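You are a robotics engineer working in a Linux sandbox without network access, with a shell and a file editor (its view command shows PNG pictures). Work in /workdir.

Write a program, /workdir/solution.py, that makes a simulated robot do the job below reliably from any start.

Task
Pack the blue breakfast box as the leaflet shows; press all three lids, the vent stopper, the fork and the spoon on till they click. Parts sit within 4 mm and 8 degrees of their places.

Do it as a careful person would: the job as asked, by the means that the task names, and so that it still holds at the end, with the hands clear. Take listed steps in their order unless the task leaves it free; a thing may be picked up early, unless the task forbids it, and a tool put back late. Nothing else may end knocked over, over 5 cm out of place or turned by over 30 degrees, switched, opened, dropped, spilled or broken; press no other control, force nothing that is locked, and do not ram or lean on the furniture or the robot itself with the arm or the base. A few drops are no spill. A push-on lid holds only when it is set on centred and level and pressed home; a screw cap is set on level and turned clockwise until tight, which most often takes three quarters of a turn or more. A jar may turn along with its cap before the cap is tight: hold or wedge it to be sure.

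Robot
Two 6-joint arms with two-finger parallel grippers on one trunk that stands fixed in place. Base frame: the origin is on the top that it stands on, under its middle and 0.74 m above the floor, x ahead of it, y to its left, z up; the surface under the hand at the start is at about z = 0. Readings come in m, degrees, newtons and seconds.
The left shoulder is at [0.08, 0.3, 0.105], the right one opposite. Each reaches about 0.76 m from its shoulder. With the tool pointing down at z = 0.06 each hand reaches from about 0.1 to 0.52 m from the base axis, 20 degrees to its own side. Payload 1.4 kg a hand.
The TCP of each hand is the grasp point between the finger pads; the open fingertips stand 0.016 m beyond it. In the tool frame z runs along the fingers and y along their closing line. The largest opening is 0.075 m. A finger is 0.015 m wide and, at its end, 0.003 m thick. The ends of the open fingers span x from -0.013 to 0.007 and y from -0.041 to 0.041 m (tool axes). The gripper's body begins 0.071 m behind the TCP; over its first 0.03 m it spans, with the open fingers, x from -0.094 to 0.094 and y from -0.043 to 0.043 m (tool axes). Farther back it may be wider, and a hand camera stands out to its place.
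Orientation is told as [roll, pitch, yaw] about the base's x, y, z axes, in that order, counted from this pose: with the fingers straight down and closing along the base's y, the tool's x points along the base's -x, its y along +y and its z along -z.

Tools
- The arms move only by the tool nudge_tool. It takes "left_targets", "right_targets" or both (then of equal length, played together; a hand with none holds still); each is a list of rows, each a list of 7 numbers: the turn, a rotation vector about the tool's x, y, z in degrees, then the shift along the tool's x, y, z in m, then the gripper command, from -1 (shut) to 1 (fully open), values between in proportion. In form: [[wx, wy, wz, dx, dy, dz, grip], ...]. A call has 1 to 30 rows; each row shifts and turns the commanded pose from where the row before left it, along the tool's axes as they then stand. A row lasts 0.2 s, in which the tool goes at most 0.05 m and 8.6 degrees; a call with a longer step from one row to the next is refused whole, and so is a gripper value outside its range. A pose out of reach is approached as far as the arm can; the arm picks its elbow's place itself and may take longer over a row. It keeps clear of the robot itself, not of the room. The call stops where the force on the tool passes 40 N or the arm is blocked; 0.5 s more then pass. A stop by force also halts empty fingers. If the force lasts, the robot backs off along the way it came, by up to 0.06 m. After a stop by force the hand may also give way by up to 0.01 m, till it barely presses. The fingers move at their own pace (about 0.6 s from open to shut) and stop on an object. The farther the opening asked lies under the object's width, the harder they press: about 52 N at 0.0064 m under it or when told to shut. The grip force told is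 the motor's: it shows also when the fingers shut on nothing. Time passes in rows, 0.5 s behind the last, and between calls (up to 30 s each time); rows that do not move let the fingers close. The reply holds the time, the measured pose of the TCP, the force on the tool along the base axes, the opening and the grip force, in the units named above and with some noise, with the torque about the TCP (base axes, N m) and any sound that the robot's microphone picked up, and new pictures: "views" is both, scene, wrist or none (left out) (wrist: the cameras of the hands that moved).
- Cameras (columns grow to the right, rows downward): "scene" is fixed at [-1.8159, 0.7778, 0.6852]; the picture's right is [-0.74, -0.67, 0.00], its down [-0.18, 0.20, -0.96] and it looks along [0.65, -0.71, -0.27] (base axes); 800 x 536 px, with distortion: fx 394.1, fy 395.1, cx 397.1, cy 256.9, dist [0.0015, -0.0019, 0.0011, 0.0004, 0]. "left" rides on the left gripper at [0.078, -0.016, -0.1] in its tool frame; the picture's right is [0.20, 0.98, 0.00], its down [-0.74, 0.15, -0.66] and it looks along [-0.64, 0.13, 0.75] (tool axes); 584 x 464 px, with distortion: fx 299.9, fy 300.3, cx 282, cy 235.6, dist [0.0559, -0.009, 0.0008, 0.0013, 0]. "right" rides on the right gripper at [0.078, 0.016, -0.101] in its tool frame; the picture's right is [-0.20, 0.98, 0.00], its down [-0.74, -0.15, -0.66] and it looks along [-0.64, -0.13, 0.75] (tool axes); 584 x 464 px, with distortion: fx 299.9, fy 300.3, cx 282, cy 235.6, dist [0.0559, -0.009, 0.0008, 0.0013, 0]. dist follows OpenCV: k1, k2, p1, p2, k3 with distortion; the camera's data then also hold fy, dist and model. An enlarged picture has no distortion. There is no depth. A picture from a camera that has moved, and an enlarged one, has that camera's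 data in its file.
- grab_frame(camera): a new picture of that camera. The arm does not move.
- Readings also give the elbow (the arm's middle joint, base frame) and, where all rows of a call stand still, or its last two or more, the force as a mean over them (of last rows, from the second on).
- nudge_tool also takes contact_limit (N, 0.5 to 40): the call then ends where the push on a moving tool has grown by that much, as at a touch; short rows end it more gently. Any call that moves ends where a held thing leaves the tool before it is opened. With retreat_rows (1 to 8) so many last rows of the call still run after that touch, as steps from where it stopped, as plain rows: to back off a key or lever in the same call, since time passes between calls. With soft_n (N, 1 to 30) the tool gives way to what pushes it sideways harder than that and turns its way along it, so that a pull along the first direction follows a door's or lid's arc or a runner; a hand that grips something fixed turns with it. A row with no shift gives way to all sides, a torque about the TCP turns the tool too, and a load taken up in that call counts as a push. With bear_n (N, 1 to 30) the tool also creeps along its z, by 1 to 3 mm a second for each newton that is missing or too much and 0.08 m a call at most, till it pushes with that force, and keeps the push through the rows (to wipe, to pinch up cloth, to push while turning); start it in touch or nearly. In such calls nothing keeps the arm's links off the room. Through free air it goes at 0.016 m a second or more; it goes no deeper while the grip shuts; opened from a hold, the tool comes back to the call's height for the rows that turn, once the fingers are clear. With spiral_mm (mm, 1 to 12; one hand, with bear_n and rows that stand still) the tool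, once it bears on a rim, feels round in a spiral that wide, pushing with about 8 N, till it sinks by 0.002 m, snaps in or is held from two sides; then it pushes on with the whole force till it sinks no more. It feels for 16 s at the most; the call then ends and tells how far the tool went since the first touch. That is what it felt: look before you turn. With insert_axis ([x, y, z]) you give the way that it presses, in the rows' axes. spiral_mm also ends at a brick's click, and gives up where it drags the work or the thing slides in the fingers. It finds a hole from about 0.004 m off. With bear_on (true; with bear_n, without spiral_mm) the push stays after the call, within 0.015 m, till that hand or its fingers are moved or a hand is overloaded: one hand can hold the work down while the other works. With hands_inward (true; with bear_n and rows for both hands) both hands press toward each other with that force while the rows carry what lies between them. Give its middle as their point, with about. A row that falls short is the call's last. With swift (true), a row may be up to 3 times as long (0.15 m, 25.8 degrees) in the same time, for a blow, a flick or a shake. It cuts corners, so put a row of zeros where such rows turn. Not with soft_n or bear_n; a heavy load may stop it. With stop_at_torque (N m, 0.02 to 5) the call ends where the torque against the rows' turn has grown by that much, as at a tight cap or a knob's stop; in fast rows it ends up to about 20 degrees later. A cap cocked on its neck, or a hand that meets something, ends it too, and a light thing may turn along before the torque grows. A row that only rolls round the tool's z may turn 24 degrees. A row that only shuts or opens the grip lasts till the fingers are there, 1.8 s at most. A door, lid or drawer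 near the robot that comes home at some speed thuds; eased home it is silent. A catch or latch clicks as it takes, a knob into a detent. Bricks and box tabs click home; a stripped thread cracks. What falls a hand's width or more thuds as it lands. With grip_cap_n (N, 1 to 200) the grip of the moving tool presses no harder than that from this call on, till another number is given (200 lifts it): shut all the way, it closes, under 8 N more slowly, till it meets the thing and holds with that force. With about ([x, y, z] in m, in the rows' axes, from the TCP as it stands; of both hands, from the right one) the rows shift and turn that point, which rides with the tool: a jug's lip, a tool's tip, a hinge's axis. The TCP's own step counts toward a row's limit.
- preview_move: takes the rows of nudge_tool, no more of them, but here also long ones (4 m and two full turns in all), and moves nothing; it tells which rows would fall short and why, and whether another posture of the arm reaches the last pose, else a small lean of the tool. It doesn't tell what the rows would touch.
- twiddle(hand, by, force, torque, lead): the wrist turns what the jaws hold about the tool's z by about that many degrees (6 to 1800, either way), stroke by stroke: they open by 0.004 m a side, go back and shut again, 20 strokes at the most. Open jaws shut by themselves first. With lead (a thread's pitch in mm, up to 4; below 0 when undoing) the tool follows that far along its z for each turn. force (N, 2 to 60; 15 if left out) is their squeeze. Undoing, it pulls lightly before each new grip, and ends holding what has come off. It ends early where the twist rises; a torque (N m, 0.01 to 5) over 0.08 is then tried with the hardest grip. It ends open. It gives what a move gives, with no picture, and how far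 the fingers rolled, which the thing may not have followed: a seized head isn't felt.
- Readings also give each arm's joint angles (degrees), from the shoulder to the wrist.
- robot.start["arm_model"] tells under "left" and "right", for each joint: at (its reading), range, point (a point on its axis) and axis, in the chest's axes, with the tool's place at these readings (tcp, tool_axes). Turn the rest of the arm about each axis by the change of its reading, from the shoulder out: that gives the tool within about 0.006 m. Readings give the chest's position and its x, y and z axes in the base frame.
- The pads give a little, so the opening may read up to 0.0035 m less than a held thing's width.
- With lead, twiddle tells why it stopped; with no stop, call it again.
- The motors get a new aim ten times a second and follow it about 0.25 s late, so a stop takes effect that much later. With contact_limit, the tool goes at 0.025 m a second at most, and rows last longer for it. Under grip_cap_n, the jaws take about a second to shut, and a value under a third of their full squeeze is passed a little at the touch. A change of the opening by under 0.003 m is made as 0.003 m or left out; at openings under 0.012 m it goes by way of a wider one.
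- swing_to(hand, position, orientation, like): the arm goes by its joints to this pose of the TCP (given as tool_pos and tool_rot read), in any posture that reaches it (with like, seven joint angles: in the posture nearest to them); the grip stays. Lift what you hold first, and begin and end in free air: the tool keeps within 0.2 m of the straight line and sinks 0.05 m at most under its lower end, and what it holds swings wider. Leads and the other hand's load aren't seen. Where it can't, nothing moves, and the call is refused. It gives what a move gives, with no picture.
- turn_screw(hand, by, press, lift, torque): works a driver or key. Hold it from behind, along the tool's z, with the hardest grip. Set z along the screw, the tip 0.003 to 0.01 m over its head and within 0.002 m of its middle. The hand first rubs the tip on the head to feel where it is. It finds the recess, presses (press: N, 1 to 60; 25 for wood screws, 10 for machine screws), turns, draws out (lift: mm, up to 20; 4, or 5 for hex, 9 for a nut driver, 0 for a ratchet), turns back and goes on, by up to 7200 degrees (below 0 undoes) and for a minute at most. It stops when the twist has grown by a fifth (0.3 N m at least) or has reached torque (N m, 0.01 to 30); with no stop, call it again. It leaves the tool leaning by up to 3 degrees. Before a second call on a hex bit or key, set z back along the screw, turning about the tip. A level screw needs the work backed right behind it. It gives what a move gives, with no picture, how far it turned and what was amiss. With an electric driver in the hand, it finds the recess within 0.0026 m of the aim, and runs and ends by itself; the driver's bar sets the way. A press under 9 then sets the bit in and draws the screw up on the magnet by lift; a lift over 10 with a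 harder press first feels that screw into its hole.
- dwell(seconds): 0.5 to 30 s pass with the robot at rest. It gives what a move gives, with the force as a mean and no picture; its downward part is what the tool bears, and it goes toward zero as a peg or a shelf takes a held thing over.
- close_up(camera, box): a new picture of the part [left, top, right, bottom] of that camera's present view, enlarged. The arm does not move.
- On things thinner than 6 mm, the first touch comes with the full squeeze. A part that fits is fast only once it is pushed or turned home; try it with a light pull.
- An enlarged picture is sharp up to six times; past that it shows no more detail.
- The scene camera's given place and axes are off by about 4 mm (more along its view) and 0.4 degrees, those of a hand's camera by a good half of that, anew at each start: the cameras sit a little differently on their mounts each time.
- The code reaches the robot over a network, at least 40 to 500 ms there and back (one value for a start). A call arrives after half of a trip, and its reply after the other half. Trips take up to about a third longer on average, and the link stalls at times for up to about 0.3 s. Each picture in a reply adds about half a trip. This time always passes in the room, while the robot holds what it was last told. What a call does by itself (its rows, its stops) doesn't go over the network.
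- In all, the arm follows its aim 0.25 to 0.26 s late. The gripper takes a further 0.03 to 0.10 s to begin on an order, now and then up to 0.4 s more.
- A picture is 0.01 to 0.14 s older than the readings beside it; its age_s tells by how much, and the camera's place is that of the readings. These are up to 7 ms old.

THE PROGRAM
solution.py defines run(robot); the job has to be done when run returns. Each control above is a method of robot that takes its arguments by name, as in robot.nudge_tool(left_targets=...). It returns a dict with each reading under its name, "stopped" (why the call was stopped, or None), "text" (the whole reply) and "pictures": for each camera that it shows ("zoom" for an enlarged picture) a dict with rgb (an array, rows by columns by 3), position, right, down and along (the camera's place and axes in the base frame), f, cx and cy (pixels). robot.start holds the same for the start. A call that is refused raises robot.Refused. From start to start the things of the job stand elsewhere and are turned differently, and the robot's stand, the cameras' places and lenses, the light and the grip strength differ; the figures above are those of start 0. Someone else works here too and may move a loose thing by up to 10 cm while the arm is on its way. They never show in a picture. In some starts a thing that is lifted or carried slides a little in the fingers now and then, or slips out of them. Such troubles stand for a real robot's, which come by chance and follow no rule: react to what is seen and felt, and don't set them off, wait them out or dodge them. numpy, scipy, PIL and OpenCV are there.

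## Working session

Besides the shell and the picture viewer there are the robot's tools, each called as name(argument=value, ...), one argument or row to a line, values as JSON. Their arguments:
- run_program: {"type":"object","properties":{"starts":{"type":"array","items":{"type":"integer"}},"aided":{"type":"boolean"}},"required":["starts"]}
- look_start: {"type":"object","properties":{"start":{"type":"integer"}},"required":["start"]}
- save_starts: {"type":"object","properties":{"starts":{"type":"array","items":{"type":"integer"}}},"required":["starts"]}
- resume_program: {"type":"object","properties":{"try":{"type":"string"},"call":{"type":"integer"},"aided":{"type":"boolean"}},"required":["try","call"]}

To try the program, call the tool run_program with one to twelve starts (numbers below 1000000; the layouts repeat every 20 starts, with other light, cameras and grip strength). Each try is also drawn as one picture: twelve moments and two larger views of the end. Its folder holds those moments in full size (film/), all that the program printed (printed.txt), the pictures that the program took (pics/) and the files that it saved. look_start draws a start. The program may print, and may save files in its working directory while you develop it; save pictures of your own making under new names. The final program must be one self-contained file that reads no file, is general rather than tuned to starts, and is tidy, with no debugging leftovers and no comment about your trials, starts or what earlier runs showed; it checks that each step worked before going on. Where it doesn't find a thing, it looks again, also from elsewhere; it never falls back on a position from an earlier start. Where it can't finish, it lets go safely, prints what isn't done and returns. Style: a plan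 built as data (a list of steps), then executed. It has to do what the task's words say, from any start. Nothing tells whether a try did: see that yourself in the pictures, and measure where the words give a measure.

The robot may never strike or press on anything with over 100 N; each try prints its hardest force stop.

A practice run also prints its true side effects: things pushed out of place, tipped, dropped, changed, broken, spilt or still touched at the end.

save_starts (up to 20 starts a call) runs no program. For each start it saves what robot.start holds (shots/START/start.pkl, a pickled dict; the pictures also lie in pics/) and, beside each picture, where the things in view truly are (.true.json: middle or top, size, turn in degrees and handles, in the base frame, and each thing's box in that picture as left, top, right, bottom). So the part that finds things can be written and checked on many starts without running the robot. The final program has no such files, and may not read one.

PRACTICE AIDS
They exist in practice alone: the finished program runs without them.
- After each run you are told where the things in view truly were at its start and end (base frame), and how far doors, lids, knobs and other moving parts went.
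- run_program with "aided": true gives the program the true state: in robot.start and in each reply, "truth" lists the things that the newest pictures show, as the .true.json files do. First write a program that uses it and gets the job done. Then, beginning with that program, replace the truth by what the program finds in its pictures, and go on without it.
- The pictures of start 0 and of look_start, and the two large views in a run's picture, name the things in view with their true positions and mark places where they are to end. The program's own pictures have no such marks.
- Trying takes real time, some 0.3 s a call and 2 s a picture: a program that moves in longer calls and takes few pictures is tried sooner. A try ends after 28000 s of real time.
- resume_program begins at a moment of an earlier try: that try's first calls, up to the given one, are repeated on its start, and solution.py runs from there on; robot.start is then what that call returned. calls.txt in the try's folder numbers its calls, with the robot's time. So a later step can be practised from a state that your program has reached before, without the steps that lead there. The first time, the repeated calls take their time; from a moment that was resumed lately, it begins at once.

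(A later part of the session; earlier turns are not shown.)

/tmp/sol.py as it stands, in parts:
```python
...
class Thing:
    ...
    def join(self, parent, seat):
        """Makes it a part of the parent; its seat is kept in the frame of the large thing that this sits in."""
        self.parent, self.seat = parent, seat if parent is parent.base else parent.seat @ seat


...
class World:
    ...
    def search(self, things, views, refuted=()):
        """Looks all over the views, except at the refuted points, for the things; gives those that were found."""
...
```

resume_program(
  try="041_start68",
  call=283,
)

```text
start 68: the program ran to its end; ended at 844 s after 203 calls; force stops 0; side effects: lunch sandwich2 broken; picture: runs/043_start68/film.png
truly, at the start (base frame, m): blue breakfast box middle [0.301, -0.072, 0.028], turned -95.0 degrees; long divider middle [0.404, 0.128, 0.033], turned -90.0 degrees; short divider middle [0.259, 0.13, 0.033], turned 0.0 degrees; green dip pot middle [0.385, 0.397, 0.024], turned 157.0 degrees; red dip pot middle [0.234, 0.295, 0.028], turned -90.0 degrees; toasted sandwich middle [0.22, 0.391, 0.025], turned 165.0 degrees; toasted sandwich middle [0.493, 0.198, 0.026], turned 165.0 degrees; green pot lid middle [0.314, 0.21, 0.015], turned -90.0 degrees; red pot lid middle [0.189, 0.091, 0.011], turned 85.0 degrees; box lid middle [0.384, -0.321, 0.026], turned -91.0 degrees; orange fork middle [0.214, -0.303, 0.023], turned -91.0 degrees; orange spoon middle [0.274, -0.304, 0.023], turned -91.0 degrees; grey packing board middle [0.344, 0.235, 0.013], turned -90.0 degrees; black packing board middle [0.324, -0.351, 0.009], turned -91.0 degrees; leaflet middle [0.596, -0.06, 0.133], turned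 -90.0 degrees; napkin middle [0.326, -0.62, 0.024], its own corners [[0.333, -0.635, 0.001], [0.389, -0.701, 0.005], [0.402, -0.629, 0.031], [0.207, -0.533, 0.003]], 23% lying open
truly, at the end (base frame, m): blue breakfast box middle [0.3, -0.072, 0.028], turned -95.0 degrees; long divider middle [0.298, -0.094, 0.027], turned -95.0 degrees; short divider middle [0.295, -0.13, 0.027], turned -95.0 degrees; toasted sandwich middle [0.277, -0.034, 0.02], turned -95.0 degrees; toasted sandwich middle [0.523, 0.189, 0.022], turned 165.0 degrees; green pot lid middle [0.327, -0.132, 0.037], turned 174.0 degrees; red pot lid middle [0.265, -0.127, 0.037], turned -72.0 degrees; box lid middle [0.384, -0.321, 0.026], turned -91.0 degrees; orange vent stopper middle [0.186, -0.411, 0.019], turned -101.0 degrees; orange fork middle [0.214, -0.303, 0.023], turned -91.0 degrees; orange spoon middle [0.274, -0.304, 0.023], turned -91.0 degrees; grey packing board middle [0.344, 0.235, 0.013], turned -90.0 degrees; napkin middle [0.326, -0.62, 0.024], its own corners [[0.333, -0.635, 0.001], [0.389, -0.701, 0.005], [0.402, -0.629, 0.031], [0.207, -0.533, 0.003]], 23% lying open; leaflet middle [0.596, -0.06, 0.133], turned -90.0 degrees; black packing board middle [0.324, -0.351, 0.009], turned -91.0 degrees
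42.5>36.6@3.5/5.3 43.0>39.0@3/2.8 42.4>40.0>35.8@4/6.4 42.2>40.7>40.3@6/1.7 43.6>37.2@3.5/5.3 42.7>38.7@3/2.4 41.1>36.6@3.5/5.5 43.0>39.3>35.2@4/7.3 41.5>36.6@3.5/5.0 41.0>37.3@3.5/3.8 40.7>36.5@3.5/4.7 42.8>42.2@6/2.5 40.6>35.2@3.5/6.3 42.6>35.7@3.5/6.4 39.1@2/2.1 38.6@2/2.7 39.2@2/4.4 39.8>39.4>36.3@3.5/5.0 36.8@2/4.2 38.7@2/3.2 38.0@2/3.7 39.4>39.0@2/2.8 40.5>36.1@2.5/5.6 40.7>36.9@2/4.0 37.9@2/3.3 37.1@2/4.3 40.6>36.8@2/4.1 38.7@2/2.6 38.2@2/3.1 40.5>37.2@2/4.6 38.9@2/2.5 38.7@2/3.2 38.1@2/3.8 39.2@2/2.0 40.4>36.2@2.5/5.3 38.8@2/2.3 40.2>36.0@3/4.6 40.5>33.8@2/6.8 33.9@2/3.3 33.7@2/3.9
```

resume_program(
  try="041_start62",
  call=256,
)

```text
start 62: the program ran to its end; ended at 802 s after 127 calls; force stops 0; side effects: lunch sandwich1 broken; picture: runs/044_start62/film.png
truly, at the start (base frame, m): blue breakfast box middle [0.327, -0.044, 0.028], turned -98.0 degrees; long divider middle [0.404, 0.128, 0.033], turned -90.0 degrees; short divider middle [0.259, 0.13, 0.033], turned 0.0 degrees; green dip pot middle [0.151, 0.164, 0.018], turned 115.0 degrees; red dip pot middle [0.234, 0.295, 0.028], turned -90.0 degrees; toasted sandwich middle [0.34, 0.293, 0.026], turned 19.0 degrees; toasted sandwich middle [0.181, 0.005, 0.016], turned -160.0 degrees; green pot lid middle [0.314, 0.21, 0.015], turned -90.0 degrees; red pot lid middle [0.332, 0.384, 0.015], turned -77.0 degrees; box lid middle [0.381, -0.314, 0.026], turned -94.0 degrees; orange fork middle [0.212, -0.285, 0.023], turned -94.0 degrees; orange spoon middle [0.272, -0.289, 0.023], turned -94.0 degrees; grey packing board middle [0.344, 0.235, 0.013], turned -90.0 degrees; black packing board middle [0.319, -0.339, 0.009], turned -94.0 degrees; leaflet middle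 [0.6, -0.051, 0.133], turned -90.0 degrees; napkin middle [0.326, -0.62, 0.024], its own corners [[0.333, -0.635, 0.001], [0.389, -0.701, 0.005], [0.402, -0.629, 0.031], [0.207, -0.533, 0.003]], 23% lying open
truly, at the end (base frame, m): blue breakfast box middle [0.327, -0.044, 0.028], turned -98.0 degrees; long divider middle [0.323, -0.066, 0.027], turned -98.0 degrees; short divider middle [0.319, -0.101, 0.027], turned -98.0 degrees; toasted sandwich middle [0.34, 0.292, 0.026], turned 18.0 degrees; toasted sandwich middle [0.181, 0.005, 0.016], turned -160.0 degrees; green pot lid middle [0.347, -0.105, 0.037], turned -9.0 degrees; red pot lid middle [0.288, -0.096, 0.037], turned -56.0 degrees; box lid middle [0.381, -0.314, 0.026], turned -94.0 degrees; orange fork middle [0.212, -0.285, 0.023], turned -94.0 degrees; orange spoon middle [0.272, -0.289, 0.023], turned -94.0 degrees; grey packing board middle [0.344, 0.235, 0.013], turned -90.0 degrees; napkin middle [0.326, -0.62, 0.024], its own corners [[0.333, -0.635, 0.001], [0.389, -0.701, 0.005], [0.402, -0.629, 0.031], [0.207, -0.533, 0.003]], 23% lying open; black packing board middle [0.319, -0.339, 0.009], turned -94.0 degrees; leaflet middle [0.6, -0.051, 0.133], turned -90.0 degrees
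40.3>35.8@2.5/5.1 38.5@2/3.1 38.3@2/2.7 38.5@2/2.9 40.9>37.4@2/3.3 40.9>36.0@2/5.0 38.9@2/2.4 40.1>33.5@2.5/15.6 34.0@2/5.7 30.1@2/6.3 34.0@2/5.3 32.0@2/2.9 30.2@2/5.7 30.1@2/5.1 33.7@2/1.8 32.4@2/3.7 32.2@2/2.8 30.2@2/5.1 33.8@2/2.1 32.9@2/2.4 30.4@2/4.9 33.7@2/1.0 34.0@2/4.8 33.7@2/1.3 31.7@2/6.1 30.8@2/3.5 34.0@2/5.4 32.0@2/2.7 33.7@2/2.7 34.0@2/5.9 32.0@2/2.5 30.2@2/5.5 33.8@2/3.0 32.2@2/2.9 33.5@2/3.6 33.8@2/1.6 30.2@2/4.5 30.2@2/5.1 33.7@2/1.6 32.6@2/3.1
```

```bash
cd /workdir; cat > dev/exp2.py <<'EOF'
def trial(robot,steps,n,hand='left'):
    def grip(w,**k): return robot.nudge_tool(**{hand+'_targets':[[0,0,0,0,0,0,w/37.5-1]]},**k)
    res=[]
    for i in range(n):
        grip(49+i%4*2.7); out=[]
        for w,cap in steps:
            r=grip(w,grip_cap_n=cap); out.append('%.1f/%.1f'%(r[hand+'_width']*1000,r[hand+'_gripper_force']))
        d=robot.dwell(seconds=1)
        res.append('>'.join(out)+'~%.1f/%.1f'%(d[hand+'_width']*1000,d[hand+'_gripper_force']))
        if d[hand+'_gripper_force']>9: break
    print(steps,*res)
    grip(49)
EOF
cat > solution.py <<'EOF'
import sys; sys.path.insert(0,'/workdir/dev')
from exp2 import trial
def run(robot):
    h='left' if robot.start['left_width']<0.07 else 'right'
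    trial(robot,((45,200),(41.5,200),(38,200)),12,h)
    trial(robot,((43,200),(38,200)),8,h)
    trial(robot,((38,200),),8,h)
EOF
```

```text
(no output)
```

resume_program(
  try="041_start68",
  call=283,
)

```text
start 68: the program ran to its end; ended at 732 s after 119 calls; force stops 0; side effects: none; picture: runs/045_start68/film.png
truly, at the start (base frame, m): blue breakfast box middle [0.301, -0.072, 0.028], turned -95.0 degrees; long divider middle [0.404, 0.128, 0.033], turned -90.0 degrees; short divider middle [0.259, 0.13, 0.033], turned 0.0 degrees; green dip pot middle [0.385, 0.397, 0.024], turned 157.0 degrees; red dip pot middle [0.234, 0.295, 0.028], turned -90.0 degrees; toasted sandwich middle [0.22, 0.391, 0.025], turned 165.0 degrees; toasted sandwich middle [0.493, 0.198, 0.026], turned 165.0 degrees; green pot lid middle [0.314, 0.21, 0.015], turned -90.0 degrees; red pot lid middle [0.189, 0.091, 0.011], turned 85.0 degrees; box lid middle [0.384, -0.321, 0.026], turned -91.0 degrees; orange fork middle [0.214, -0.303, 0.023], turned -91.0 degrees; orange spoon middle [0.274, -0.304, 0.023], turned -91.0 degrees; grey packing board middle [0.344, 0.235, 0.013], turned -90.0 degrees; black packing board middle [0.324, -0.351, 0.009], turned -91.0 degrees; leaflet middle [0.596, -0.06, 0.133], turned -90.0 degrees; napkin middle [0.326, -0.62, 0.024], its own corners [[0.333, -0.635, 0.001], [0.389, -0.701, 0.005], [0.402, -0.629, 0.031], [0.207, -0.533, 0.003]], 23% lying open
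truly, at the end (base frame, m): blue breakfast box middle [0.3, -0.072, 0.028], turned -95.0 degrees; long divider middle [0.298, -0.094, 0.027], turned -95.0 degrees; short divider middle [0.295, -0.13, 0.027], turned -95.0 degrees; toasted sandwich middle [0.277, -0.034, 0.02], turned -95.0 degrees; toasted sandwich middle [0.516, 0.191, 0.023], turned 165.0 degrees; green pot lid middle [0.327, -0.132, 0.037], turned 174.0 degrees; red pot lid middle [0.265, -0.127, 0.037], turned -72.0 degrees; box lid middle [0.384, -0.321, 0.026], turned -91.0 degrees; orange vent stopper middle [0.186, -0.411, 0.019], turned -101.0 degrees; orange fork middle [0.214, -0.303, 0.023], turned -91.0 degrees; orange spoon middle [0.274, -0.304, 0.023], turned -91.0 degrees; grey packing board middle [0.344, 0.235, 0.013], turned -90.0 degrees; napkin middle [0.326, -0.62, 0.024], its own corners [[0.333, -0.635, 0.001], [0.389, -0.701, 0.005], [0.402, -0.629, 0.031], [0.207, -0.533, 0.003]], 23% lying open; leaflet middle [0.596, -0.06, 0.133], turned -90.0 degrees; black packing board middle [0.324, -0.351, 0.009], turned -91.0 degrees
((45, 200), (41.5, 200), (38, 200)) 45.1/0.1>41.4/2.0>38.1/3.4~38.1/2.7 45.1/0.0>41.5/1.4>37.3/4.5~37.3/4.7 45.3/0.1>41.8/2.4>37.5/4.2~37.5/4.5 45.5/0.0>41.9/2.5>37.6/4.0~37.6/4.4 44.6/0.2>41.8/0.0>38.2/2.0~38.2/2.2 45.2/0.1>41.6/2.1>37.0/2.7~37.1/2.4 45.1/0.1>41.4/2.3>37.9/2.6~37.8/1.8 44.8/0.1>41.8/0.0>38.2/2.0~38.2/1.9 45.2/0.2>41.5/2.1>37.0/2.7~37.0/3.0 45.0/0.2>41.4/2.0>37.7/2.1~37.7/1.7 44.7/0.0>41.8/0.4>37.2/2.3~37.2/2.0 45.2/0.1>41.5/2.0>37.0/2.7~37.0/2.8
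((43, 200), (38, 200)) 43.0/0.1>38.4/2.0~38.4/2.3 43.4/0.1>37.0/2.7~37.0/2.7 43.0/0.0>38.4/1.7~38.4/1.7 43.4/0.0>36.7/3.0~36.7/2.9 42.7/0.1>38.1/2.3~38.1/2.2 43.1/0.2>38.4/2.1~38.4/1.5 43.4/0.1>37.2/2.5~37.3/2.4 43.3/0.1>36.6/3.6~36.6/2.7
((38, 200),) 38.0/2.1~38.0/2.0 38.3/1.5~38.3/1.9 36.4/3.1~36.4/3.5 36.7/3.2~36.7/3.5 38.1/2.1~38.0/1.4 38.4/2.0~38.4/2.0 36.7/3.1~36.7/2.9 38.1/2.2~38.1/1.4
```

resume_program(
  try="041_start62",
  call=256,
)

```text
start 62: the program ran to its end; ended at 681 s after 64 calls; force stops 0; side effects: lunch sandwich1 broken; picture: runs/046_start62/film.png
truly, at the start (base frame, m): blue breakfast box middle [0.327, -0.044, 0.028], turned -98.0 degrees; long divider middle [0.404, 0.128, 0.033], turned -90.0 degrees; short divider middle [0.259, 0.13, 0.033], turned 0.0 degrees; green dip pot middle [0.151, 0.164, 0.018], turned 115.0 degrees; red dip pot middle [0.234, 0.295, 0.028], turned -90.0 degrees; toasted sandwich middle [0.34, 0.293, 0.026], turned 19.0 degrees; toasted sandwich middle [0.181, 0.005, 0.016], turned -160.0 degrees; green pot lid middle [0.314, 0.21, 0.015], turned -90.0 degrees; red pot lid middle [0.332, 0.384, 0.015], turned -77.0 degrees; box lid middle [0.381, -0.314, 0.026], turned -94.0 degrees; orange fork middle [0.212, -0.285, 0.023], turned -94.0 degrees; orange spoon middle [0.272, -0.289, 0.023], turned -94.0 degrees; grey packing board middle [0.344, 0.235, 0.013], turned -90.0 degrees; black packing board middle [0.319, -0.339, 0.009], turned -94.0 degrees; leaflet middle [0.6, -0.051, 0.133], turned -90.0 degrees; napkin middle [0.326, -0.62, 0.024], its own corners [[0.333, -0.635, 0.001], [0.389, -0.701, 0.005], [0.402, -0.629, 0.031], [0.207, -0.533, 0.003]], 23%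 lying open
truly, at the end (base frame, m): blue breakfast box middle [0.327, -0.044, 0.028], turned -98.0 degrees; long divider middle [0.323, -0.066, 0.027], turned -98.0 degrees; short divider middle [0.319, -0.101, 0.027], turned -98.0 degrees; toasted sandwich middle [0.341, 0.293, 0.026], turned 18.0 degrees; toasted sandwich middle [0.181, 0.005, 0.016], turned -160.0 degrees; green pot lid middle [0.347, -0.105, 0.037], turned -9.0 degrees; red pot lid middle [0.288, -0.096, 0.037], turned -56.0 degrees; box lid middle [0.381, -0.314, 0.026], turned -94.0 degrees; orange fork middle [0.212, -0.285, 0.023], turned -94.0 degrees; orange spoon middle [0.272, -0.289, 0.023], turned -94.0 degrees; grey packing board middle [0.344, 0.235, 0.013], turned -90.0 degrees; napkin middle [0.326, -0.62, 0.024], its own corners [[0.333, -0.635, 0.001], [0.389, -0.701, 0.005], [0.402, -0.629, 0.031], [0.207, -0.533, 0.003]], 23% lying open; black packing board middle [0.319, -0.339, 0.009], turned -94.0 degrees; leaflet middle [0.6, -0.051, 0.133], turned -90.0 degrees
((45, 200), (41.5, 200), (38, 200)) 45.0/0.1>41.2/1.0>36.2/4.9~31.3/13.5
((43, 200), (38, 200)) 43.0/0.0>38.3/0.1~38.3/0.1 43.4/0.0>38.5/0.0~38.2/0.2 43.0/0.3>38.2/0.1~38.3/0.5 43.4/0.1>38.3/0.7~38.3/0.8 43.4/0.2>38.3/0.4~38.3/0.1 43.4/0.1>38.5/0.1~38.5/0.0 43.6/0.0>38.5/0.2~38.5/0.1 43.6/0.1>38.5/0.3~38.5/0.1
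((38, 200),) 38.5/0.0~38.5/0.0 38.5/0.1~38.5/0.1 38.5/0.1~38.5/0.1 38.5/0.2~38.5/0.1 38.5/0.1~38.5/0.0 38.5/0.0~38.5/0.0 38.5/0.0~38.5/0.1 38.5/0.0~38.5/0.0
```

```bash
cd /workdir; cat > dev/exp2.py <<'EOF'
def mk(robot):
    hand='left' if robot.start['left_width']<0.07 else 'right'
    def go(w,dz=0,n=1,**k): return robot.nudge_tool(**{hand+'_targets':[[0,0,0,0,0,dz/1000/n,w/37.5-1]]*n},**k)
    return hand,go,lambda r:'%.1f/%.1f'%(r[hand+'_width']*1000,r[hand+'_gripper_force'])
def depth(robot):
    hand,go,f=mk(robot)
    for dz in (-6,3,3,3,3,3):
        r=go(50,dz); out=[]
        for i in range(5):
            go(49+i%4*2.7); out.append(f(go(0,grip_cap_n=2)))
        print('z%.1f'%(r[hand+'_tool_pos'][2]*1000),*out); go(50)
EOF
cat > solution.py <<'EOF'
import sys; sys.path.insert(0,'/workdir/dev')
from exp2 import *
def run(robot): depth(robot)
EOF
```

```text
(no output)
```

resume_program(
  try="041_start60",
  call=297,
)

```text
start 60: the program ran to its end; ended at 674 s after 72 calls; force stops 0; side effects: none; picture: runs/047_start60/film.png
truly, at the start (base frame, m): blue breakfast box middle [0.306, -0.043, 0.028], turned -97.0 degrees; long divider middle [0.404, 0.128, 0.033], turned -90.0 degrees; short divider middle [0.259, 0.13, 0.033], turned 0.0 degrees; green dip pot middle [0.135, 0.151, 0.018], turned -166.0 degrees; red dip pot middle [0.234, 0.295, 0.028], turned -90.0 degrees; toasted sandwich middle [0.501, 0.359, 0.024], turned -55.0 degrees; toasted sandwich middle [0.173, 0.007, 0.016], turned -111.0 degrees; red pot lid middle [0.291, 0.379, 0.015], turned -117.0 degrees; box lid middle [0.461, -0.399, 0.026], turned -171.0 degrees; orange fork middle [0.234, -0.309, 0.023], turned -90.0 degrees; orange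 spoon middle [0.294, -0.308, 0.023], turned -90.0 degrees; black packing board middle [0.344, -0.355, 0.009], turned -90.0 degrees; grey packing board middle [0.344, 0.235, 0.013], turned -90.0 degrees; leaflet middle [0.609, -0.066, 0.133], turned -91.0 degrees; napkin middle [0.326, -0.62, 0.024], its own corners [[0.333, -0.635, 0.001], [0.389, -0.701, 0.005], [0.402, -0.629, 0.031], [0.207, -0.533, 0.003]], 23% lying open
truly, at the end (base frame, m): blue breakfast box middle [0.306, -0.045, 0.028], turned -97.0 degrees; long divider middle [0.303, -0.067, 0.027], turned -98.0 degrees; toasted sandwich middle [0.284, -0.003, 0.02], turned -97.0 degrees; toasted sandwich middle [0.173, 0.01, 0.016], turned -111.0 degrees; green pot lid middle [0.329, -0.106, 0.037], turned 7.0 degrees; box lid middle [0.461, -0.399, 0.026], turned -171.0 degrees; orange spoon middle [0.294, -0.308, 0.023], turned -90.0 degrees; grey packing board middle [0.344, 0.235, 0.013], turned -90.0 degrees; black packing board middle [0.344, -0.355, 0.009], turned -90.0 degrees; leaflet middle [0.609, -0.066, 0.133], turned -91.0 degrees
z45.1 38.1/3.3 38.8/2.3 38.0/3.0 41.3/0.8 38.2/2.6
z43.4 43.6/2.0 42.1/2.2 41.4/1.4 41.9/2.7 42.3/2.3
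z41.4 42.7/1.9 42.0/2.0 41.4/1.3 41.8/2.5 42.2/1.8
z38.0 42.5/2.2 43.0/2.1 41.4/2.8 41.9/2.3 42.2/2.2
z35.5 42.6/2.2 41.9/2.2 41.4/2.1 41.8/1.8 43.2/2.6
z32.1 42.6/2.2 42.0/2.3 41.4/2.0 40.3/0.9 41.9/1.6
```

resume_program(
  try="041_start62",
  call=256,
)

```text
start 62: the program ran to its end; ended at 687 s after 72 calls; force stops 0; side effects: none; picture: runs/048_start62/film.png
truly, at the start (base frame, m): blue breakfast box middle [0.327, -0.044, 0.028], turned -98.0 degrees; long divider middle [0.404, 0.128, 0.033], turned -90.0 degrees; short divider middle [0.259, 0.13, 0.033], turned 0.0 degrees; green dip pot middle [0.151, 0.164, 0.018], turned 115.0 degrees; red dip pot middle [0.234, 0.295, 0.028], turned -90.0 degrees; toasted sandwich middle [0.34, 0.293, 0.026], turned 19.0 degrees; toasted sandwich middle [0.181, 0.005, 0.016], turned -160.0 degrees; green pot lid middle [0.314, 0.21, 0.015], turned -90.0 degrees; red pot lid middle [0.332, 0.384, 0.015], turned -77.0 degrees; box lid middle [0.381, -0.314, 0.026], turned -94.0 degrees; orange fork middle [0.212, -0.285, 0.023], turned -94.0 degrees; orange spoon middle [0.272, -0.289, 0.023], turned -94.0 degrees; grey packing board middle [0.344, 0.235, 0.013], turned -90.0 degrees; black packing board middle [0.319, -0.339, 0.009], turned -94.0 degrees; leaflet middle [0.6, -0.051, 0.133], turned -90.0 degrees; napkin middle [0.326, -0.62, 0.024], its own corners [[0.333, -0.635, 0.001], [0.389, -0.701, 0.005], [0.402, -0.629, 0.031], [0.207, -0.533, 0.003]], 23% lying open
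truly, at the end (base frame, m): blue breakfast box middle [0.327, -0.044, 0.028], turned -98.0 degrees; long divider middle [0.323, -0.066, 0.027], turned -98.0 degrees; short divider middle [0.319, -0.101, 0.027], turned -98.0 degrees; toasted sandwich middle [0.342, 0.293, 0.026], turned 18.0 degrees; toasted sandwich middle [0.181, 0.005, 0.016], turned -160.0 degrees; green pot lid middle [0.347, -0.105, 0.037], turned -9.0 degrees; red pot lid middle [0.288, -0.096, 0.037], turned -56.0 degrees; box lid middle [0.381, -0.314, 0.026], turned -94.0 degrees; orange fork middle [0.212, -0.285, 0.023], turned -94.0 degrees; orange spoon middle [0.272, -0.289, 0.023], turned -94.0 degrees; grey packing board middle [0.344, 0.235, 0.013], turned -90.0 degrees; napkin middle [0.326, -0.62, 0.024], its own corners [[0.333, -0.635, 0.001], [0.389, -0.701, 0.005], [0.402, -0.629, 0.031], [0.207, -0.533, 0.003]], 23% lying open; black packing board middle [0.319, -0.339, 0.009], turned -94.0 degrees; leaflet middle [0.6, -0.051, 0.133], turned -90.0 degrees
z52.5 40.3/0.9 39.1/3.1 38.5/3.4 38.2/3.7 38.7/2.8
z51.1 38.3/2.7 38.3/3.8 38.5/6.4 38.2/5.1 38.7/3.5
z49.0 38.2/2.5 38.3/4.4 38.9/7.3 38.3/5.2 38.7/4.4
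z45.4 39.1/2.8 40.3/1.1 38.3/3.3 39.1/7.6 40.3/1.5
z42.6 38.2/2.7 38.3/4.8 38.2/4.7 38.3/6.5 38.5/3.1
z39.4 39.2/3.2 40.3/1.5 38.5/5.4 38.9/2.7 40.1/1.6
```

```bash
cd /workdir; cat >> dev/exp2.py <<'EOF'
def trial(robot,protos,n):
    hand,go,f=mk(robot)
    for steps in protos:
        res=[]
        for i in range(n):
            go(49+i%4*2.7); robot.dwell(seconds=1); out=[]
            for w,cap in steps:
                r=go(w,grip_cap_n=cap); out.append(r[hand+'_width']*1000)
                if out[-1]<39.3: break
            d=robot.dwell(seconds=3); out.append(d[hand+'_width']*1000)
            res.append('>'.join('%.1f'%w for j,w in enumerate(out) if j==0 or abs(w-out[j-1])>0.3)+'/%.1f'%d[hand+'_gripper_force'])
            if out[-1]<34.5: print(steps,*res); return
        print(steps,*res)
    go(49)
EOF
cat > solution.py <<'EOF'
import sys; sys.path.insert(0,'/workdir/dev')
from exp2 import *
def run(robot): trial(robot,[[(38,2)],[(44,2),(38,2)],[(38,2),(38,3)],[(38,3)],[(38,2),(38,4)],[(38,4)],[(38,5)]],10)
EOF
```

```text
(no output)
```

resume_program(
  try="041_start60",
  call=297,
)

```text
start 60: the program ran to its end; ended at 1160 s after 310 calls; force stops 0; side effects: lunch sandwich2 broken; picture: runs/049_start60/film.png
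truly, at the start (base frame, m): blue breakfast box middle [0.306, -0.043, 0.028], turned -97.0 degrees; long divider middle [0.404, 0.128, 0.033], turned -90.0 degrees; short divider middle [0.259, 0.13, 0.033], turned 0.0 degrees; green dip pot middle [0.135, 0.151, 0.018], turned -166.0 degrees; red dip pot middle [0.234, 0.295, 0.028], turned -90.0 degrees; toasted sandwich middle [0.501, 0.359, 0.024], turned -55.0 degrees; toasted sandwich middle [0.173, 0.007, 0.016], turned -111.0 degrees; red pot lid middle [0.291, 0.379, 0.015], turned -117.0 degrees; box lid middle [0.461, -0.399, 0.026], turned -171.0 degrees; orange fork middle [0.234, -0.309, 0.023], turned -90.0 degrees; orange spoon middle [0.294, -0.308, 0.023], turned -90.0 degrees; black packing board middle [0.344, -0.355, 0.009], turned -90.0 degrees; grey packing board middle [0.344, 0.235, 0.013], turned -90.0 degrees; leaflet middle [0.609, -0.066, 0.133], turned -91.0 degrees; napkin middle [0.326, -0.62, 0.024], its own corners [[0.333, -0.635, 0.001], [0.389, -0.701, 0.005], [0.402, -0.629, 0.031], [0.207, -0.533, 0.003]], 23% lying open
truly, at the end (base frame, m): blue breakfast box middle [0.306, -0.045, 0.028], turned -97.0 degrees; long divider middle [0.303, -0.067, 0.027], turned -98.0 degrees; toasted sandwich middle [0.284, -0.003, 0.02], turned -97.0 degrees; toasted sandwich middle [0.175, 0.011, 0.016], turned -112.0 degrees; green pot lid middle [0.329, -0.106, 0.037], turned 7.0 degrees; box lid middle [0.461, -0.399, 0.026], turned -171.0 degrees; orange spoon middle [0.294, -0.308, 0.023], turned -90.0 degrees; grey packing board middle [0.344, 0.235, 0.013], turned -90.0 degrees; black packing board middle [0.344, -0.355, 0.009], turned -90.0 degrees; leaflet middle [0.609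, -0.066, 0.133], turned -91.0 degrees
[(38, 2)] 42.3/1.8 41.8/1.9 43.2/1.8 41.7/2.3 43.1/2.7 42.6/2.4 42.1/1.8 41.5/2.3 42.9/2.6 42.3/2.2
[(44, 2), (38, 2)] 42.8/1.8 44.8>41.3/2.3 42.7/1.6 44.0>39.7/2.1 43.3/2.4 42.6/2.1 43.2/2.2 44.2>40.1/2.3 42.6/1.8 44.5>40.1/2.5
[(38, 2), (38, 3)] 42.5/2.3 42.0/2.5 42.6/2.1 42.1/2.9 43.7/2.4 42.1/2.9 41.6/2.4 43.9/2.1 43.5/2.3 42.0/2.4
[(38, 3)] 42.3/1.8 42.8/2.1 42.3/1.4 40.0/2.3 42.5/2.8 41.9/2.2 41.5/2.4 41.9/2.4 42.3>37.2/3.9 38.1/3.4
[(38, 2), (38, 4)] 42.5>38.9>38.5/2.7 41.9>37.6/4.0 43.0>38.5/3.0 41.7>39.2>38.7/3.2 43.1>38.1>36.5/5.3 37.8/3.2 42.2>37.1/4.5 41.5>36.7/5.1 42.1>40.9/2.3 42.3>37.5/4.0
[(38, 4)] 39.3>36.3/5.7 39.2/2.8 39.2>38.3/10.6 37.6>38.3/1.3 39.2/0.1 39.2/0.1 30.9>38.5/0.7 36.6/1.3 38.6>38.3/0.9 38.5/0.7
[(38, 5)] 36.2>38.8/0.1 38.8/0.0 38.8/0.0 38.8/0.1 38.8/0.4 38.9/0.0 38.9/0.5 38.0/0.6 37.7/1.2 36.9/0.7
```

resume_program(
  try="041_start62",
  call=256,
)

```text
start 62: the program ran to its end; ended at 1207 s after 293 calls; force stops 0; side effects: lunch sandwich1 broken; picture: runs/050_start62/film.png
truly, at the start (base frame, m): blue breakfast box middle [0.327, -0.044, 0.028], turned -98.0 degrees; long divider middle [0.404, 0.128, 0.033], turned -90.0 degrees; short divider middle [0.259, 0.13, 0.033], turned 0.0 degrees; green dip pot middle [0.151, 0.164, 0.018], turned 115.0 degrees; red dip pot middle [0.234, 0.295, 0.028], turned -90.0 degrees; toasted sandwich middle [0.34, 0.293, 0.026], turned 19.0 degrees; toasted sandwich middle [0.181, 0.005, 0.016], turned -160.0 degrees; green pot lid middle [0.314, 0.21, 0.015], turned -90.0 degrees; red pot lid middle [0.332, 0.384, 0.015], turned -77.0 degrees; box lid middle [0.381, -0.314, 0.026], turned -94.0 degrees; orange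 fork middle [0.212, -0.285, 0.023], turned -94.0 degrees; orange spoon middle [0.272, -0.289, 0.023], turned -94.0 degrees; grey packing board middle [0.344, 0.235, 0.013], turned -90.0 degrees; black packing board middle [0.319, -0.339, 0.009], turned -94.0 degrees; leaflet middle [0.6, -0.051, 0.133], turned -90.0 degrees; napkin middle [0.326, -0.62, 0.024], its own corners [[0.333, -0.635, 0.001], [0.389, -0.701, 0.005], [0.402, -0.629, 0.031], [0.207, -0.533, 0.003]], 23% lying open
truly, at the end (base frame, m): blue breakfast box middle [0.327, -0.044, 0.028], turned -98.0 degrees; long divider middle [0.323, -0.066, 0.027], turned -98.0 degrees; short divider middle [0.319, -0.101, 0.027], turned -98.0 degrees; toasted sandwich middle [0.341, 0.292, 0.026], turned 18.0 degrees; toasted sandwich middle [0.181, 0.005, 0.016], turned -160.0 degrees; green pot lid middle [0.347, -0.105, 0.037], turned -9.0 degrees; red pot lid middle [0.288, -0.096, 0.037], turned -56.0 degrees; box lid middle [0.381, -0.314, 0.026], turned -94.0 degrees; orange fork middle [0.212, -0.285, 0.023], turned -94.0 degrees; orange spoon middle [0.272, -0.289, 0.023], turned -94.0 degrees; grey packing board middle [0.344, 0.235, 0.013], turned -90.0 degrees; napkin middle [0.326, -0.62, 0.024], its own corners [[0.333, -0.635, 0.001], [0.389, -0.701, 0.005], [0.402, -0.629, 0.031], [0.207, -0.533, 0.003]], 23% lying open; black packing board middle [0.319, -0.339, 0.009], turned -94.0 degrees; leaflet middle [0.6, -0.051, 0.133], turned -90.0 degrees
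[(38, 2)] 39.1>38.5/2.2 38.3/2.7 38.5>38.0/2.7 38.9>38.5/2.5 38.3/2.4 38.2/2.6 38.9>38.5/2.6 38.3/2.5 38.2/2.5 39.1>38.7/2.4
[(44, 2), (38, 2)] 42.8>37.6/3.4 44.6>39.2/2.4 44.3>40.0/1.2 44.8>39.1>37.6/2.9 44.6>38.3>37.4/3.3 42.7>37.4/3.2 44.5>39.4/2.1 44.3>39.8/1.7 44.8>39.6/2.1 42.7>37.3/3.7
[(38, 2), (38, 3)] 38.9/2.2 40.3>37.1/3.8 38.7/2.3 40.1>36.7/4.1 38.7>38.3/2.4 38.3/2.5 39.2>37.8/2.5 38.2>37.6/2.5 38.5/2.7 38.7>38.2/3.4
[(38, 3)] 39.8>37.8/1.0 38.9/0.2 38.9/0.0 38.0/0.8 38.9/0.0 38.9/0.0 38.0/0.6 38.2/0.9 37.3/0.3 38.2/0.0
[(38, 2), (38, 4)] 36.4/0.2 38.3/0.1 38.3/0.0 38.3/0.0 37.4/1.1 38.5/0.1 36.5/1.0 37.6/0.1 38.7/0.1 36.7/0.8
[(38, 4)] 37.1/0.5 38.9/0.2 38.2/1.0 39.1/0.1 37.3/0.8 36.5/0.6 38.5/0.0 38.5/0.0 38.5/0.0 38.5/0.0
[(38, 5)] 38.5/0.1 36.7/0.7 38.7/0.1 37.8/0.7 37.3/0.9 39.2/0.0 38.2/0.0 38.2/0.0 37.4/0.8 39.4/0.1
```

```bash
cd /workdir; cat >> dev/exp2.py <<'EOF'
def full(robot,caps,n,ask=38,keep=2):
    hand,go,f=mk(robot); res=[]
    for i in range(n):
        go(49+i%4*2.7); robot.dwell(seconds=2); out=[]
        for cap in caps:
            r=go(ask,grip_cap_n=cap); out.append(r[hand+'_width']*1000)
            if out[-1]<39.3: break
        go(ask,grip_cap_n=keep)
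        d=robot.dwell(seconds=2); out.append(d[hand+'_width']*1000)
        res.append('>'.join('%.1f'%w for j,w in enumerate(out) if j==0 or abs(w-out[j-1])>0.3)+('@%g'%cap)*(cap>2)+'/%.1f'%d[hand+'_gripper_force'])
        if d[hand+'_gripper_force']+0.8*(out[-1]-40)<-0.2: break
    print(len(res),*res)
    go(49)
EOF
cat > solution.py <<'EOF'
import sys; sys.path.insert(0,'/workdir/dev')
from exp2 import *
def run(robot): full(robot,(2,2.5,3,3.5,4),50)
EOF
```

```text
(no output)
```

resume_program(
  try="041_start60",
  call=297,
)

```text
start 60: the program ran to its end; ended at 620 s after 24 calls; force stops 0; side effects: lunch sandwich2 broken; picture: runs/051_start60/film.png
truly, at the start (base frame, m): blue breakfast box middle [0.306, -0.043, 0.028], turned -97.0 degrees; long divider middle [0.404, 0.128, 0.033], turned -90.0 degrees; short divider middle [0.259, 0.13, 0.033], turned 0.0 degrees; green dip pot middle [0.135, 0.151, 0.018], turned -166.0 degrees; red dip pot middle [0.234, 0.295, 0.028], turned -90.0 degrees; toasted sandwich middle [0.501, 0.359, 0.024], turned -55.0 degrees; toasted sandwich middle [0.173, 0.007, 0.016], turned -111.0 degrees; red pot lid middle [0.291, 0.379, 0.015], turned -117.0 degrees; box lid middle [0.461, -0.399, 0.026], turned -171.0 degrees; orange fork middle [0.234, -0.309, 0.023], turned -90.0 degrees; orange spoon middle [0.294, -0.308, 0.023], turned -90.0 degrees; black packing board middle [0.344, -0.355, 0.009], turned -90.0 degrees; grey packing board middle [0.344, 0.235, 0.013], turned -90.0 degrees; leaflet middle [0.609, -0.066, 0.133], turned -91.0 degrees; napkin middle [0.326, -0.62, 0.024], its own corners [[0.333, -0.635, 0.001], [0.389, -0.701, 0.005], [0.402, -0.629, 0.031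], [0.207, -0.533, 0.003]], 23% lying open
truly, at the end (base frame, m): blue breakfast box middle [0.306, -0.045, 0.028], turned -97.0 degrees; long divider middle [0.303, -0.067, 0.027], turned -98.0 degrees; toasted sandwich middle [0.284, -0.003, 0.02], turned -97.0 degrees; toasted sandwich middle [0.173, 0.007, 0.016], turned -111.0 degrees; green pot lid middle [0.329, -0.106, 0.037], turned 7.0 degrees; box lid middle [0.461, -0.399, 0.026], turned -171.0 degrees; orange spoon middle [0.294, -0.308, 0.023], turned -90.0 degrees; grey packing board middle [0.344, 0.235, 0.013], turned -90.0 degrees; black packing board middle [0.344, -0.355, 0.009], turned -90.0 degrees; leaflet middle [0.609, -0.066, 0.133], turned -91.0 degrees
3 41.4>38.0@4/3.3 43.6>39.5>38.3@4/2.0 35.7>38.1/1.3
```

resume_program(
  try="041_start62",
  call=256,
)

```text
start 62: the program ran to its end; ended at 1072 s after 255 calls; force stops 0; side effects: none; picture: runs/052_start62/film.png
truly, at the start (base frame, m): blue breakfast box middle [0.327, -0.044, 0.028], turned -98.0 degrees; long divider middle [0.404, 0.128, 0.033], turned -90.0 degrees; short divider middle [0.259, 0.13, 0.033], turned 0.0 degrees; green dip pot middle [0.151, 0.164, 0.018], turned 115.0 degrees; red dip pot middle [0.234, 0.295, 0.028], turned -90.0 degrees; toasted sandwich middle [0.34, 0.293, 0.026], turned 19.0 degrees; toasted sandwich middle [0.181, 0.005, 0.016], turned -160.0 degrees; green pot lid middle [0.314, 0.21, 0.015], turned -90.0 degrees; red pot lid middle [0.332, 0.384, 0.015], turned -77.0 degrees; box lid middle [0.381, -0.314, 0.026], turned -94.0 degrees; orange fork middle [0.212, -0.285, 0.023], turned -94.0 degrees; orange spoon middle [0.272, -0.289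, 0.023], turned -94.0 degrees; grey packing board middle [0.344, 0.235, 0.013], turned -90.0 degrees; black packing board middle [0.319, -0.339, 0.009], turned -94.0 degrees; leaflet middle [0.6, -0.051, 0.133], turned -90.0 degrees; napkin middle [0.326, -0.62, 0.024], its own corners [[0.333, -0.635, 0.001], [0.389, -0.701, 0.005], [0.402, -0.629, 0.031], [0.207, -0.533, 0.003]], 23% lying open
truly, at the end (base frame, m): blue breakfast box middle [0.327, -0.044, 0.028], turned -98.0 degrees; long divider middle [0.323, -0.066, 0.027], turned -98.0 degrees; short divider middle [0.319, -0.101, 0.027], turned -98.0 degrees; toasted sandwich middle [0.341, 0.292, 0.026], turned 18.0 degrees; toasted sandwich middle [0.181, 0.005, 0.016], turned -160.0 degrees; green pot lid middle [0.347, -0.105, 0.037], turned -9.0 degrees; red pot lid middle [0.288, -0.096, 0.037], turned -56.0 degrees; box lid middle [0.381, -0.314, 0.026], turned -94.0 degrees; orange fork middle [0.212, -0.285, 0.023], turned -94.0 degrees; orange spoon middle [0.272, -0.289, 0.023], turned -94.0 degrees; grey packing board middle [0.344, 0.235, 0.013], turned -90.0 degrees; napkin middle [0.326, -0.62, 0.024], its own corners [[0.333, -0.635, 0.001], [0.389, -0.701, 0.005], [0.402, -0.629, 0.031], [0.207, -0.533, 0.003]], 23% lying open; black packing board middle [0.319, -0.339, 0.009], turned -94.0 degrees; leaflet middle [0.6, -0.051, 0.133], turned -90.0 degrees
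50 38.7/2.1 40.1>39.2>36.7@2.5/3.7 38.5/2.6 38.3/2.7 38.7/2.1 38.5/3.1 38.5>38.2/2.4 39.4>38.0@2.5/3.1 38.7/2.5 38.3/2.6 39.2>38.0/2.7 39.2>37.8/3.0 38.7>38.3/2.4 38.3/2.7 38.3/2.9 39.1>37.8/2.6 38.5/2.7 38.5>38.2/2.6 38.5>38.0/3.2 39.1>37.6/3.4 38.7>38.3/2.2 40.9>37.4@2.5/2.9 38.3/2.1 39.2>38.0/2.6 38.9>38.5/2.2 38.3/2.7 38.9/2.8 39.2>38.3/2.4 38.3/2.6 39.4>38.9@2.5/2.0 38.3>37.8/2.7 38.3>37.6/3.3 38.7>38.3/2.5 39.1>38.0/2.9 39.2>37.8/3.1 39.1>37.6/3.2 38.5/1.8 38.5>38.2/2.9 38.7>38.0/2.7 39.1>37.8/2.8 38.9>38.3/2.6 38.2/2.8 38.5>38.0/3.0 39.1>37.8/3.5 38.5/2.3 38.3/2.6 38.5>38.0/2.4 38.7/2.0 38.5>38.2/2.6 39.1>38.0/3.4
```

```bash
cd /workdir; cat >> dev/exp2.py <<'EOF'
def pics(robot):
    import cv2,numpy as np
    hand,go,f=mk(robot); ims=[]
    def snap(r):
        im=robot.close_up(camera=hand,box=[190,60,450,300])['pictures']['zoom']['rgb'][...,::-1].copy(); im=cv2.resize(im,(490,452),interpolation=cv2.INTER_AREA)
        cv2.putText(im,f(r),(8,24),0,0.8,(0,255,255),2); ims.append(im)
    snap(go(50)); snap(go(38,grip_cap_n=2)); snap(go(38,grip_cap_n=4))
    cv2.imwrite('/workdir/v/%s.png'%hand,np.hstack(ims))
EOF
cat > solution.py <<'EOF'
import sys; sys.path.insert(0,'/workdir/dev')
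from exp2 import *
def run(robot): pics(robot)
EOF
```

```text
(no output)
```

resume_program(
  try="041_start60",
  call=297,
)

```text
start 60: the program ran to its end; ended at 589 s after 6 calls; force stops 0; side effects: lunch sandwich2 is still touched; picture: runs/053_start60/film.png
truly, at the start (base frame, m): blue breakfast box middle [0.306, -0.043, 0.028], turned -97.0 degrees; long divider middle [0.404, 0.128, 0.033], turned -90.0 degrees; short divider middle [0.259, 0.13, 0.033], turned 0.0 degrees; green dip pot middle [0.135, 0.151, 0.018], turned -166.0 degrees; red dip pot middle [0.234, 0.295, 0.028], turned -90.0 degrees; toasted sandwich middle [0.501, 0.359, 0.024], turned -55.0 degrees; toasted sandwich middle [0.173, 0.007, 0.016], turned -111.0 degrees; red pot lid middle [0.291, 0.379, 0.015], turned -117.0 degrees; box lid middle [0.461, -0.399, 0.026], turned -171.0 degrees; orange fork middle [0.234, -0.309, 0.023], turned -90.0 degrees; orange spoon middle [0.294, -0.308, 0.023], turned -90.0 degrees; black packing board middle [0.344, -0.355, 0.009], turned -90.0 degrees; grey packing board middle [0.344, 0.235, 0.013], turned -90.0 degrees; leaflet middle [0.609, -0.066, 0.133], turned -91.0 degrees; napkin middle [0.326, -0.62, 0.024], its own corners [[0.333, -0.635, 0.001], [0.389, -0.701, 0.005], [0.402, -0.629, 0.031], [0.207, -0.533, 0.003]], 23% lying open
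truly, at the end (base frame, m): blue breakfast box middle [0.306, -0.045, 0.028], turned -97.0 degrees; long divider middle [0.303, -0.067, 0.027], turned -98.0 degrees; toasted sandwich middle [0.284, -0.003, 0.02], turned -97.0 degrees; toasted sandwich middle [0.173, 0.007, 0.016], turned -111.0 degrees; green pot lid middle [0.329, -0.106, 0.037], turned 7.0 degrees; box lid middle [0.461, -0.399, 0.026], turned -171.0 degrees; orange spoon middle [0.294, -0.308, 0.023], turned -90.0 degrees; grey packing board middle [0.344, 0.235, 0.013], turned -90.0 degrees; black packing board middle [0.344, -0.355, 0.009], turned -90.0 degrees; leaflet middle [0.609, -0.066, 0.133], turned -91.0 degrees
```

resume_program(
  try="041_start62",
  call=256,
)

```text
start 62: the program ran to its end; ended at 585 s after 6 calls; force stops 0; side effects: lunch sandwich1 is still touched; picture: runs/054_start62/film.png
truly, at the start (base frame, m): blue breakfast box middle [0.327, -0.044, 0.028], turned -98.0 degrees; long divider middle [0.404, 0.128, 0.033], turned -90.0 degrees; short divider middle [0.259, 0.13, 0.033], turned 0.0 degrees; green dip pot middle [0.151, 0.164, 0.018], turned 115.0 degrees; red dip pot middle [0.234, 0.295, 0.028], turned -90.0 degrees; toasted sandwich middle [0.34, 0.293, 0.026], turned 19.0 degrees; toasted sandwich middle [0.181, 0.005, 0.016], turned -160.0 degrees; green pot lid middle [0.314, 0.21, 0.015], turned -90.0 degrees; red pot lid middle [0.332, 0.384, 0.015], turned -77.0 degrees; box lid middle [0.381, -0.314, 0.026], turned -94.0 degrees; orange fork middle [0.212, -0.285, 0.023], turned -94.0 degrees; orange spoon middle [0.272, -0.289, 0.023], turned -94.0 degrees; grey packing board middle [0.344, 0.235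, 0.013], turned -90.0 degrees; black packing board middle [0.319, -0.339, 0.009], turned -94.0 degrees; leaflet middle [0.6, -0.051, 0.133], turned -90.0 degrees; napkin middle [0.326, -0.62, 0.024], its own corners [[0.333, -0.635, 0.001], [0.389, -0.701, 0.005], [0.402, -0.629, 0.031], [0.207, -0.533, 0.003]], 23% lying open
truly, at the end (base frame, m): blue breakfast box middle [0.327, -0.044, 0.028], turned -98.0 degrees; long divider middle [0.323, -0.066, 0.027], turned -98.0 degrees; short divider middle [0.319, -0.101, 0.027], turned -98.0 degrees; toasted sandwich middle [0.34, 0.293, 0.026], turned 18.0 degrees; toasted sandwich middle [0.181, 0.005, 0.016], turned -160.0 degrees; green pot lid middle [0.347, -0.105, 0.037], turned -9.0 degrees; red pot lid middle [0.288, -0.096, 0.037], turned -56.0 degrees; box lid middle [0.381, -0.314, 0.026], turned -94.0 degrees; orange fork middle [0.212, -0.285, 0.023], turned -94.0 degrees; orange spoon middle [0.272, -0.289, 0.023], turned -94.0 degrees; grey packing board middle [0.344, 0.235, 0.013], turned -90.0 degrees; napkin middle [0.326, -0.62, 0.024], its own corners [[0.333, -0.635, 0.001], [0.389, -0.701, 0.005], [0.402, -0.629, 0.031], [0.207, -0.533, 0.003]], 23% lying open; black packing board middle [0.319, -0.339, 0.009], turned -94.0 degrees; leaflet middle [0.6, -0.051, 0.133], turned -90.0 degrees
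```

```bash
cd /workdir; ./py - <<'EOF'
import cv2,numpy as np
im=np.vstack([cv2.imread('/workdir/v/%s.png'%n) for n in ('right','left')]); cv2.imwrite('/workdir/v/a.png',im)
EOF
```

```text
(no output)
```

View /workdir/v/a.png

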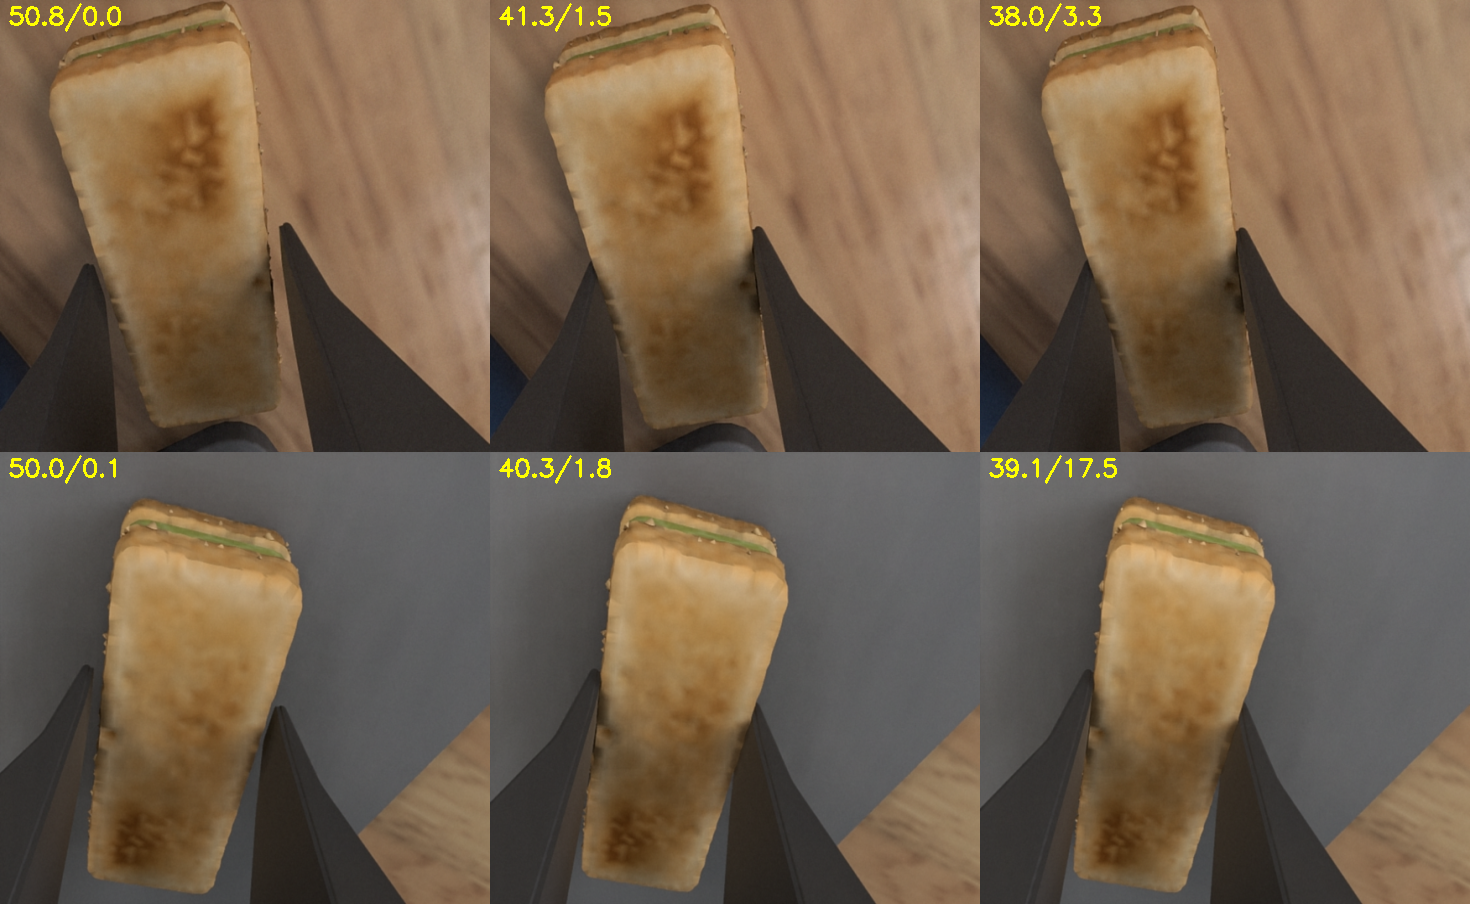

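```bash
cd /workdir; ./py - <<'EOF'
import re,glob,cv2,numpy as np,pickle,os
ims=[]
for d in sorted(glob.glob('/workdir/runs/04[01]_*')):
    L=open(d+'/log.txt').read().splitlines()
    fs=sorted(glob.glob(d+'/pics/*zoom.png'),key=lambda f:int(f.split('/')[-1].split('_')[0]))
    pic=None
    for i,l in enumerate(L):
        m=re.match(r'#\d+/(\d+) sight \w+ sandwich',l)
        if m: pic=int(m[1])
        if 'grip=2 ' in l and 'grip=2 ' not in L[i+1]:
            w=re.search(r' w([\d.]+)',l)[1]; w0=re.search(r' w([\d.]+)',L[i-1])[1]
            im=cv2.imread(fs[pic-1]); im=cv2.resize(im,(584,464),interpolation=cv2.INTER_AREA)[20:330,190:420]; im=cv2.resize(im,(150,200),interpolation=cv2.INTER_AREA)
            cv2.putText(im,'%s %s>%s'%(d[-2:],w0,w),(2,195),0,0.5,(0,255,255),2); ims.append(im)
while len(ims)%10: ims.append(ims[0]*0)
cv2.imwrite('/workdir/v/a.png',np.vstack([np.hstack(ims[i:i+10]) for i in range(0,len(ims),10)]))
EOF
```

```text
(no output)
```

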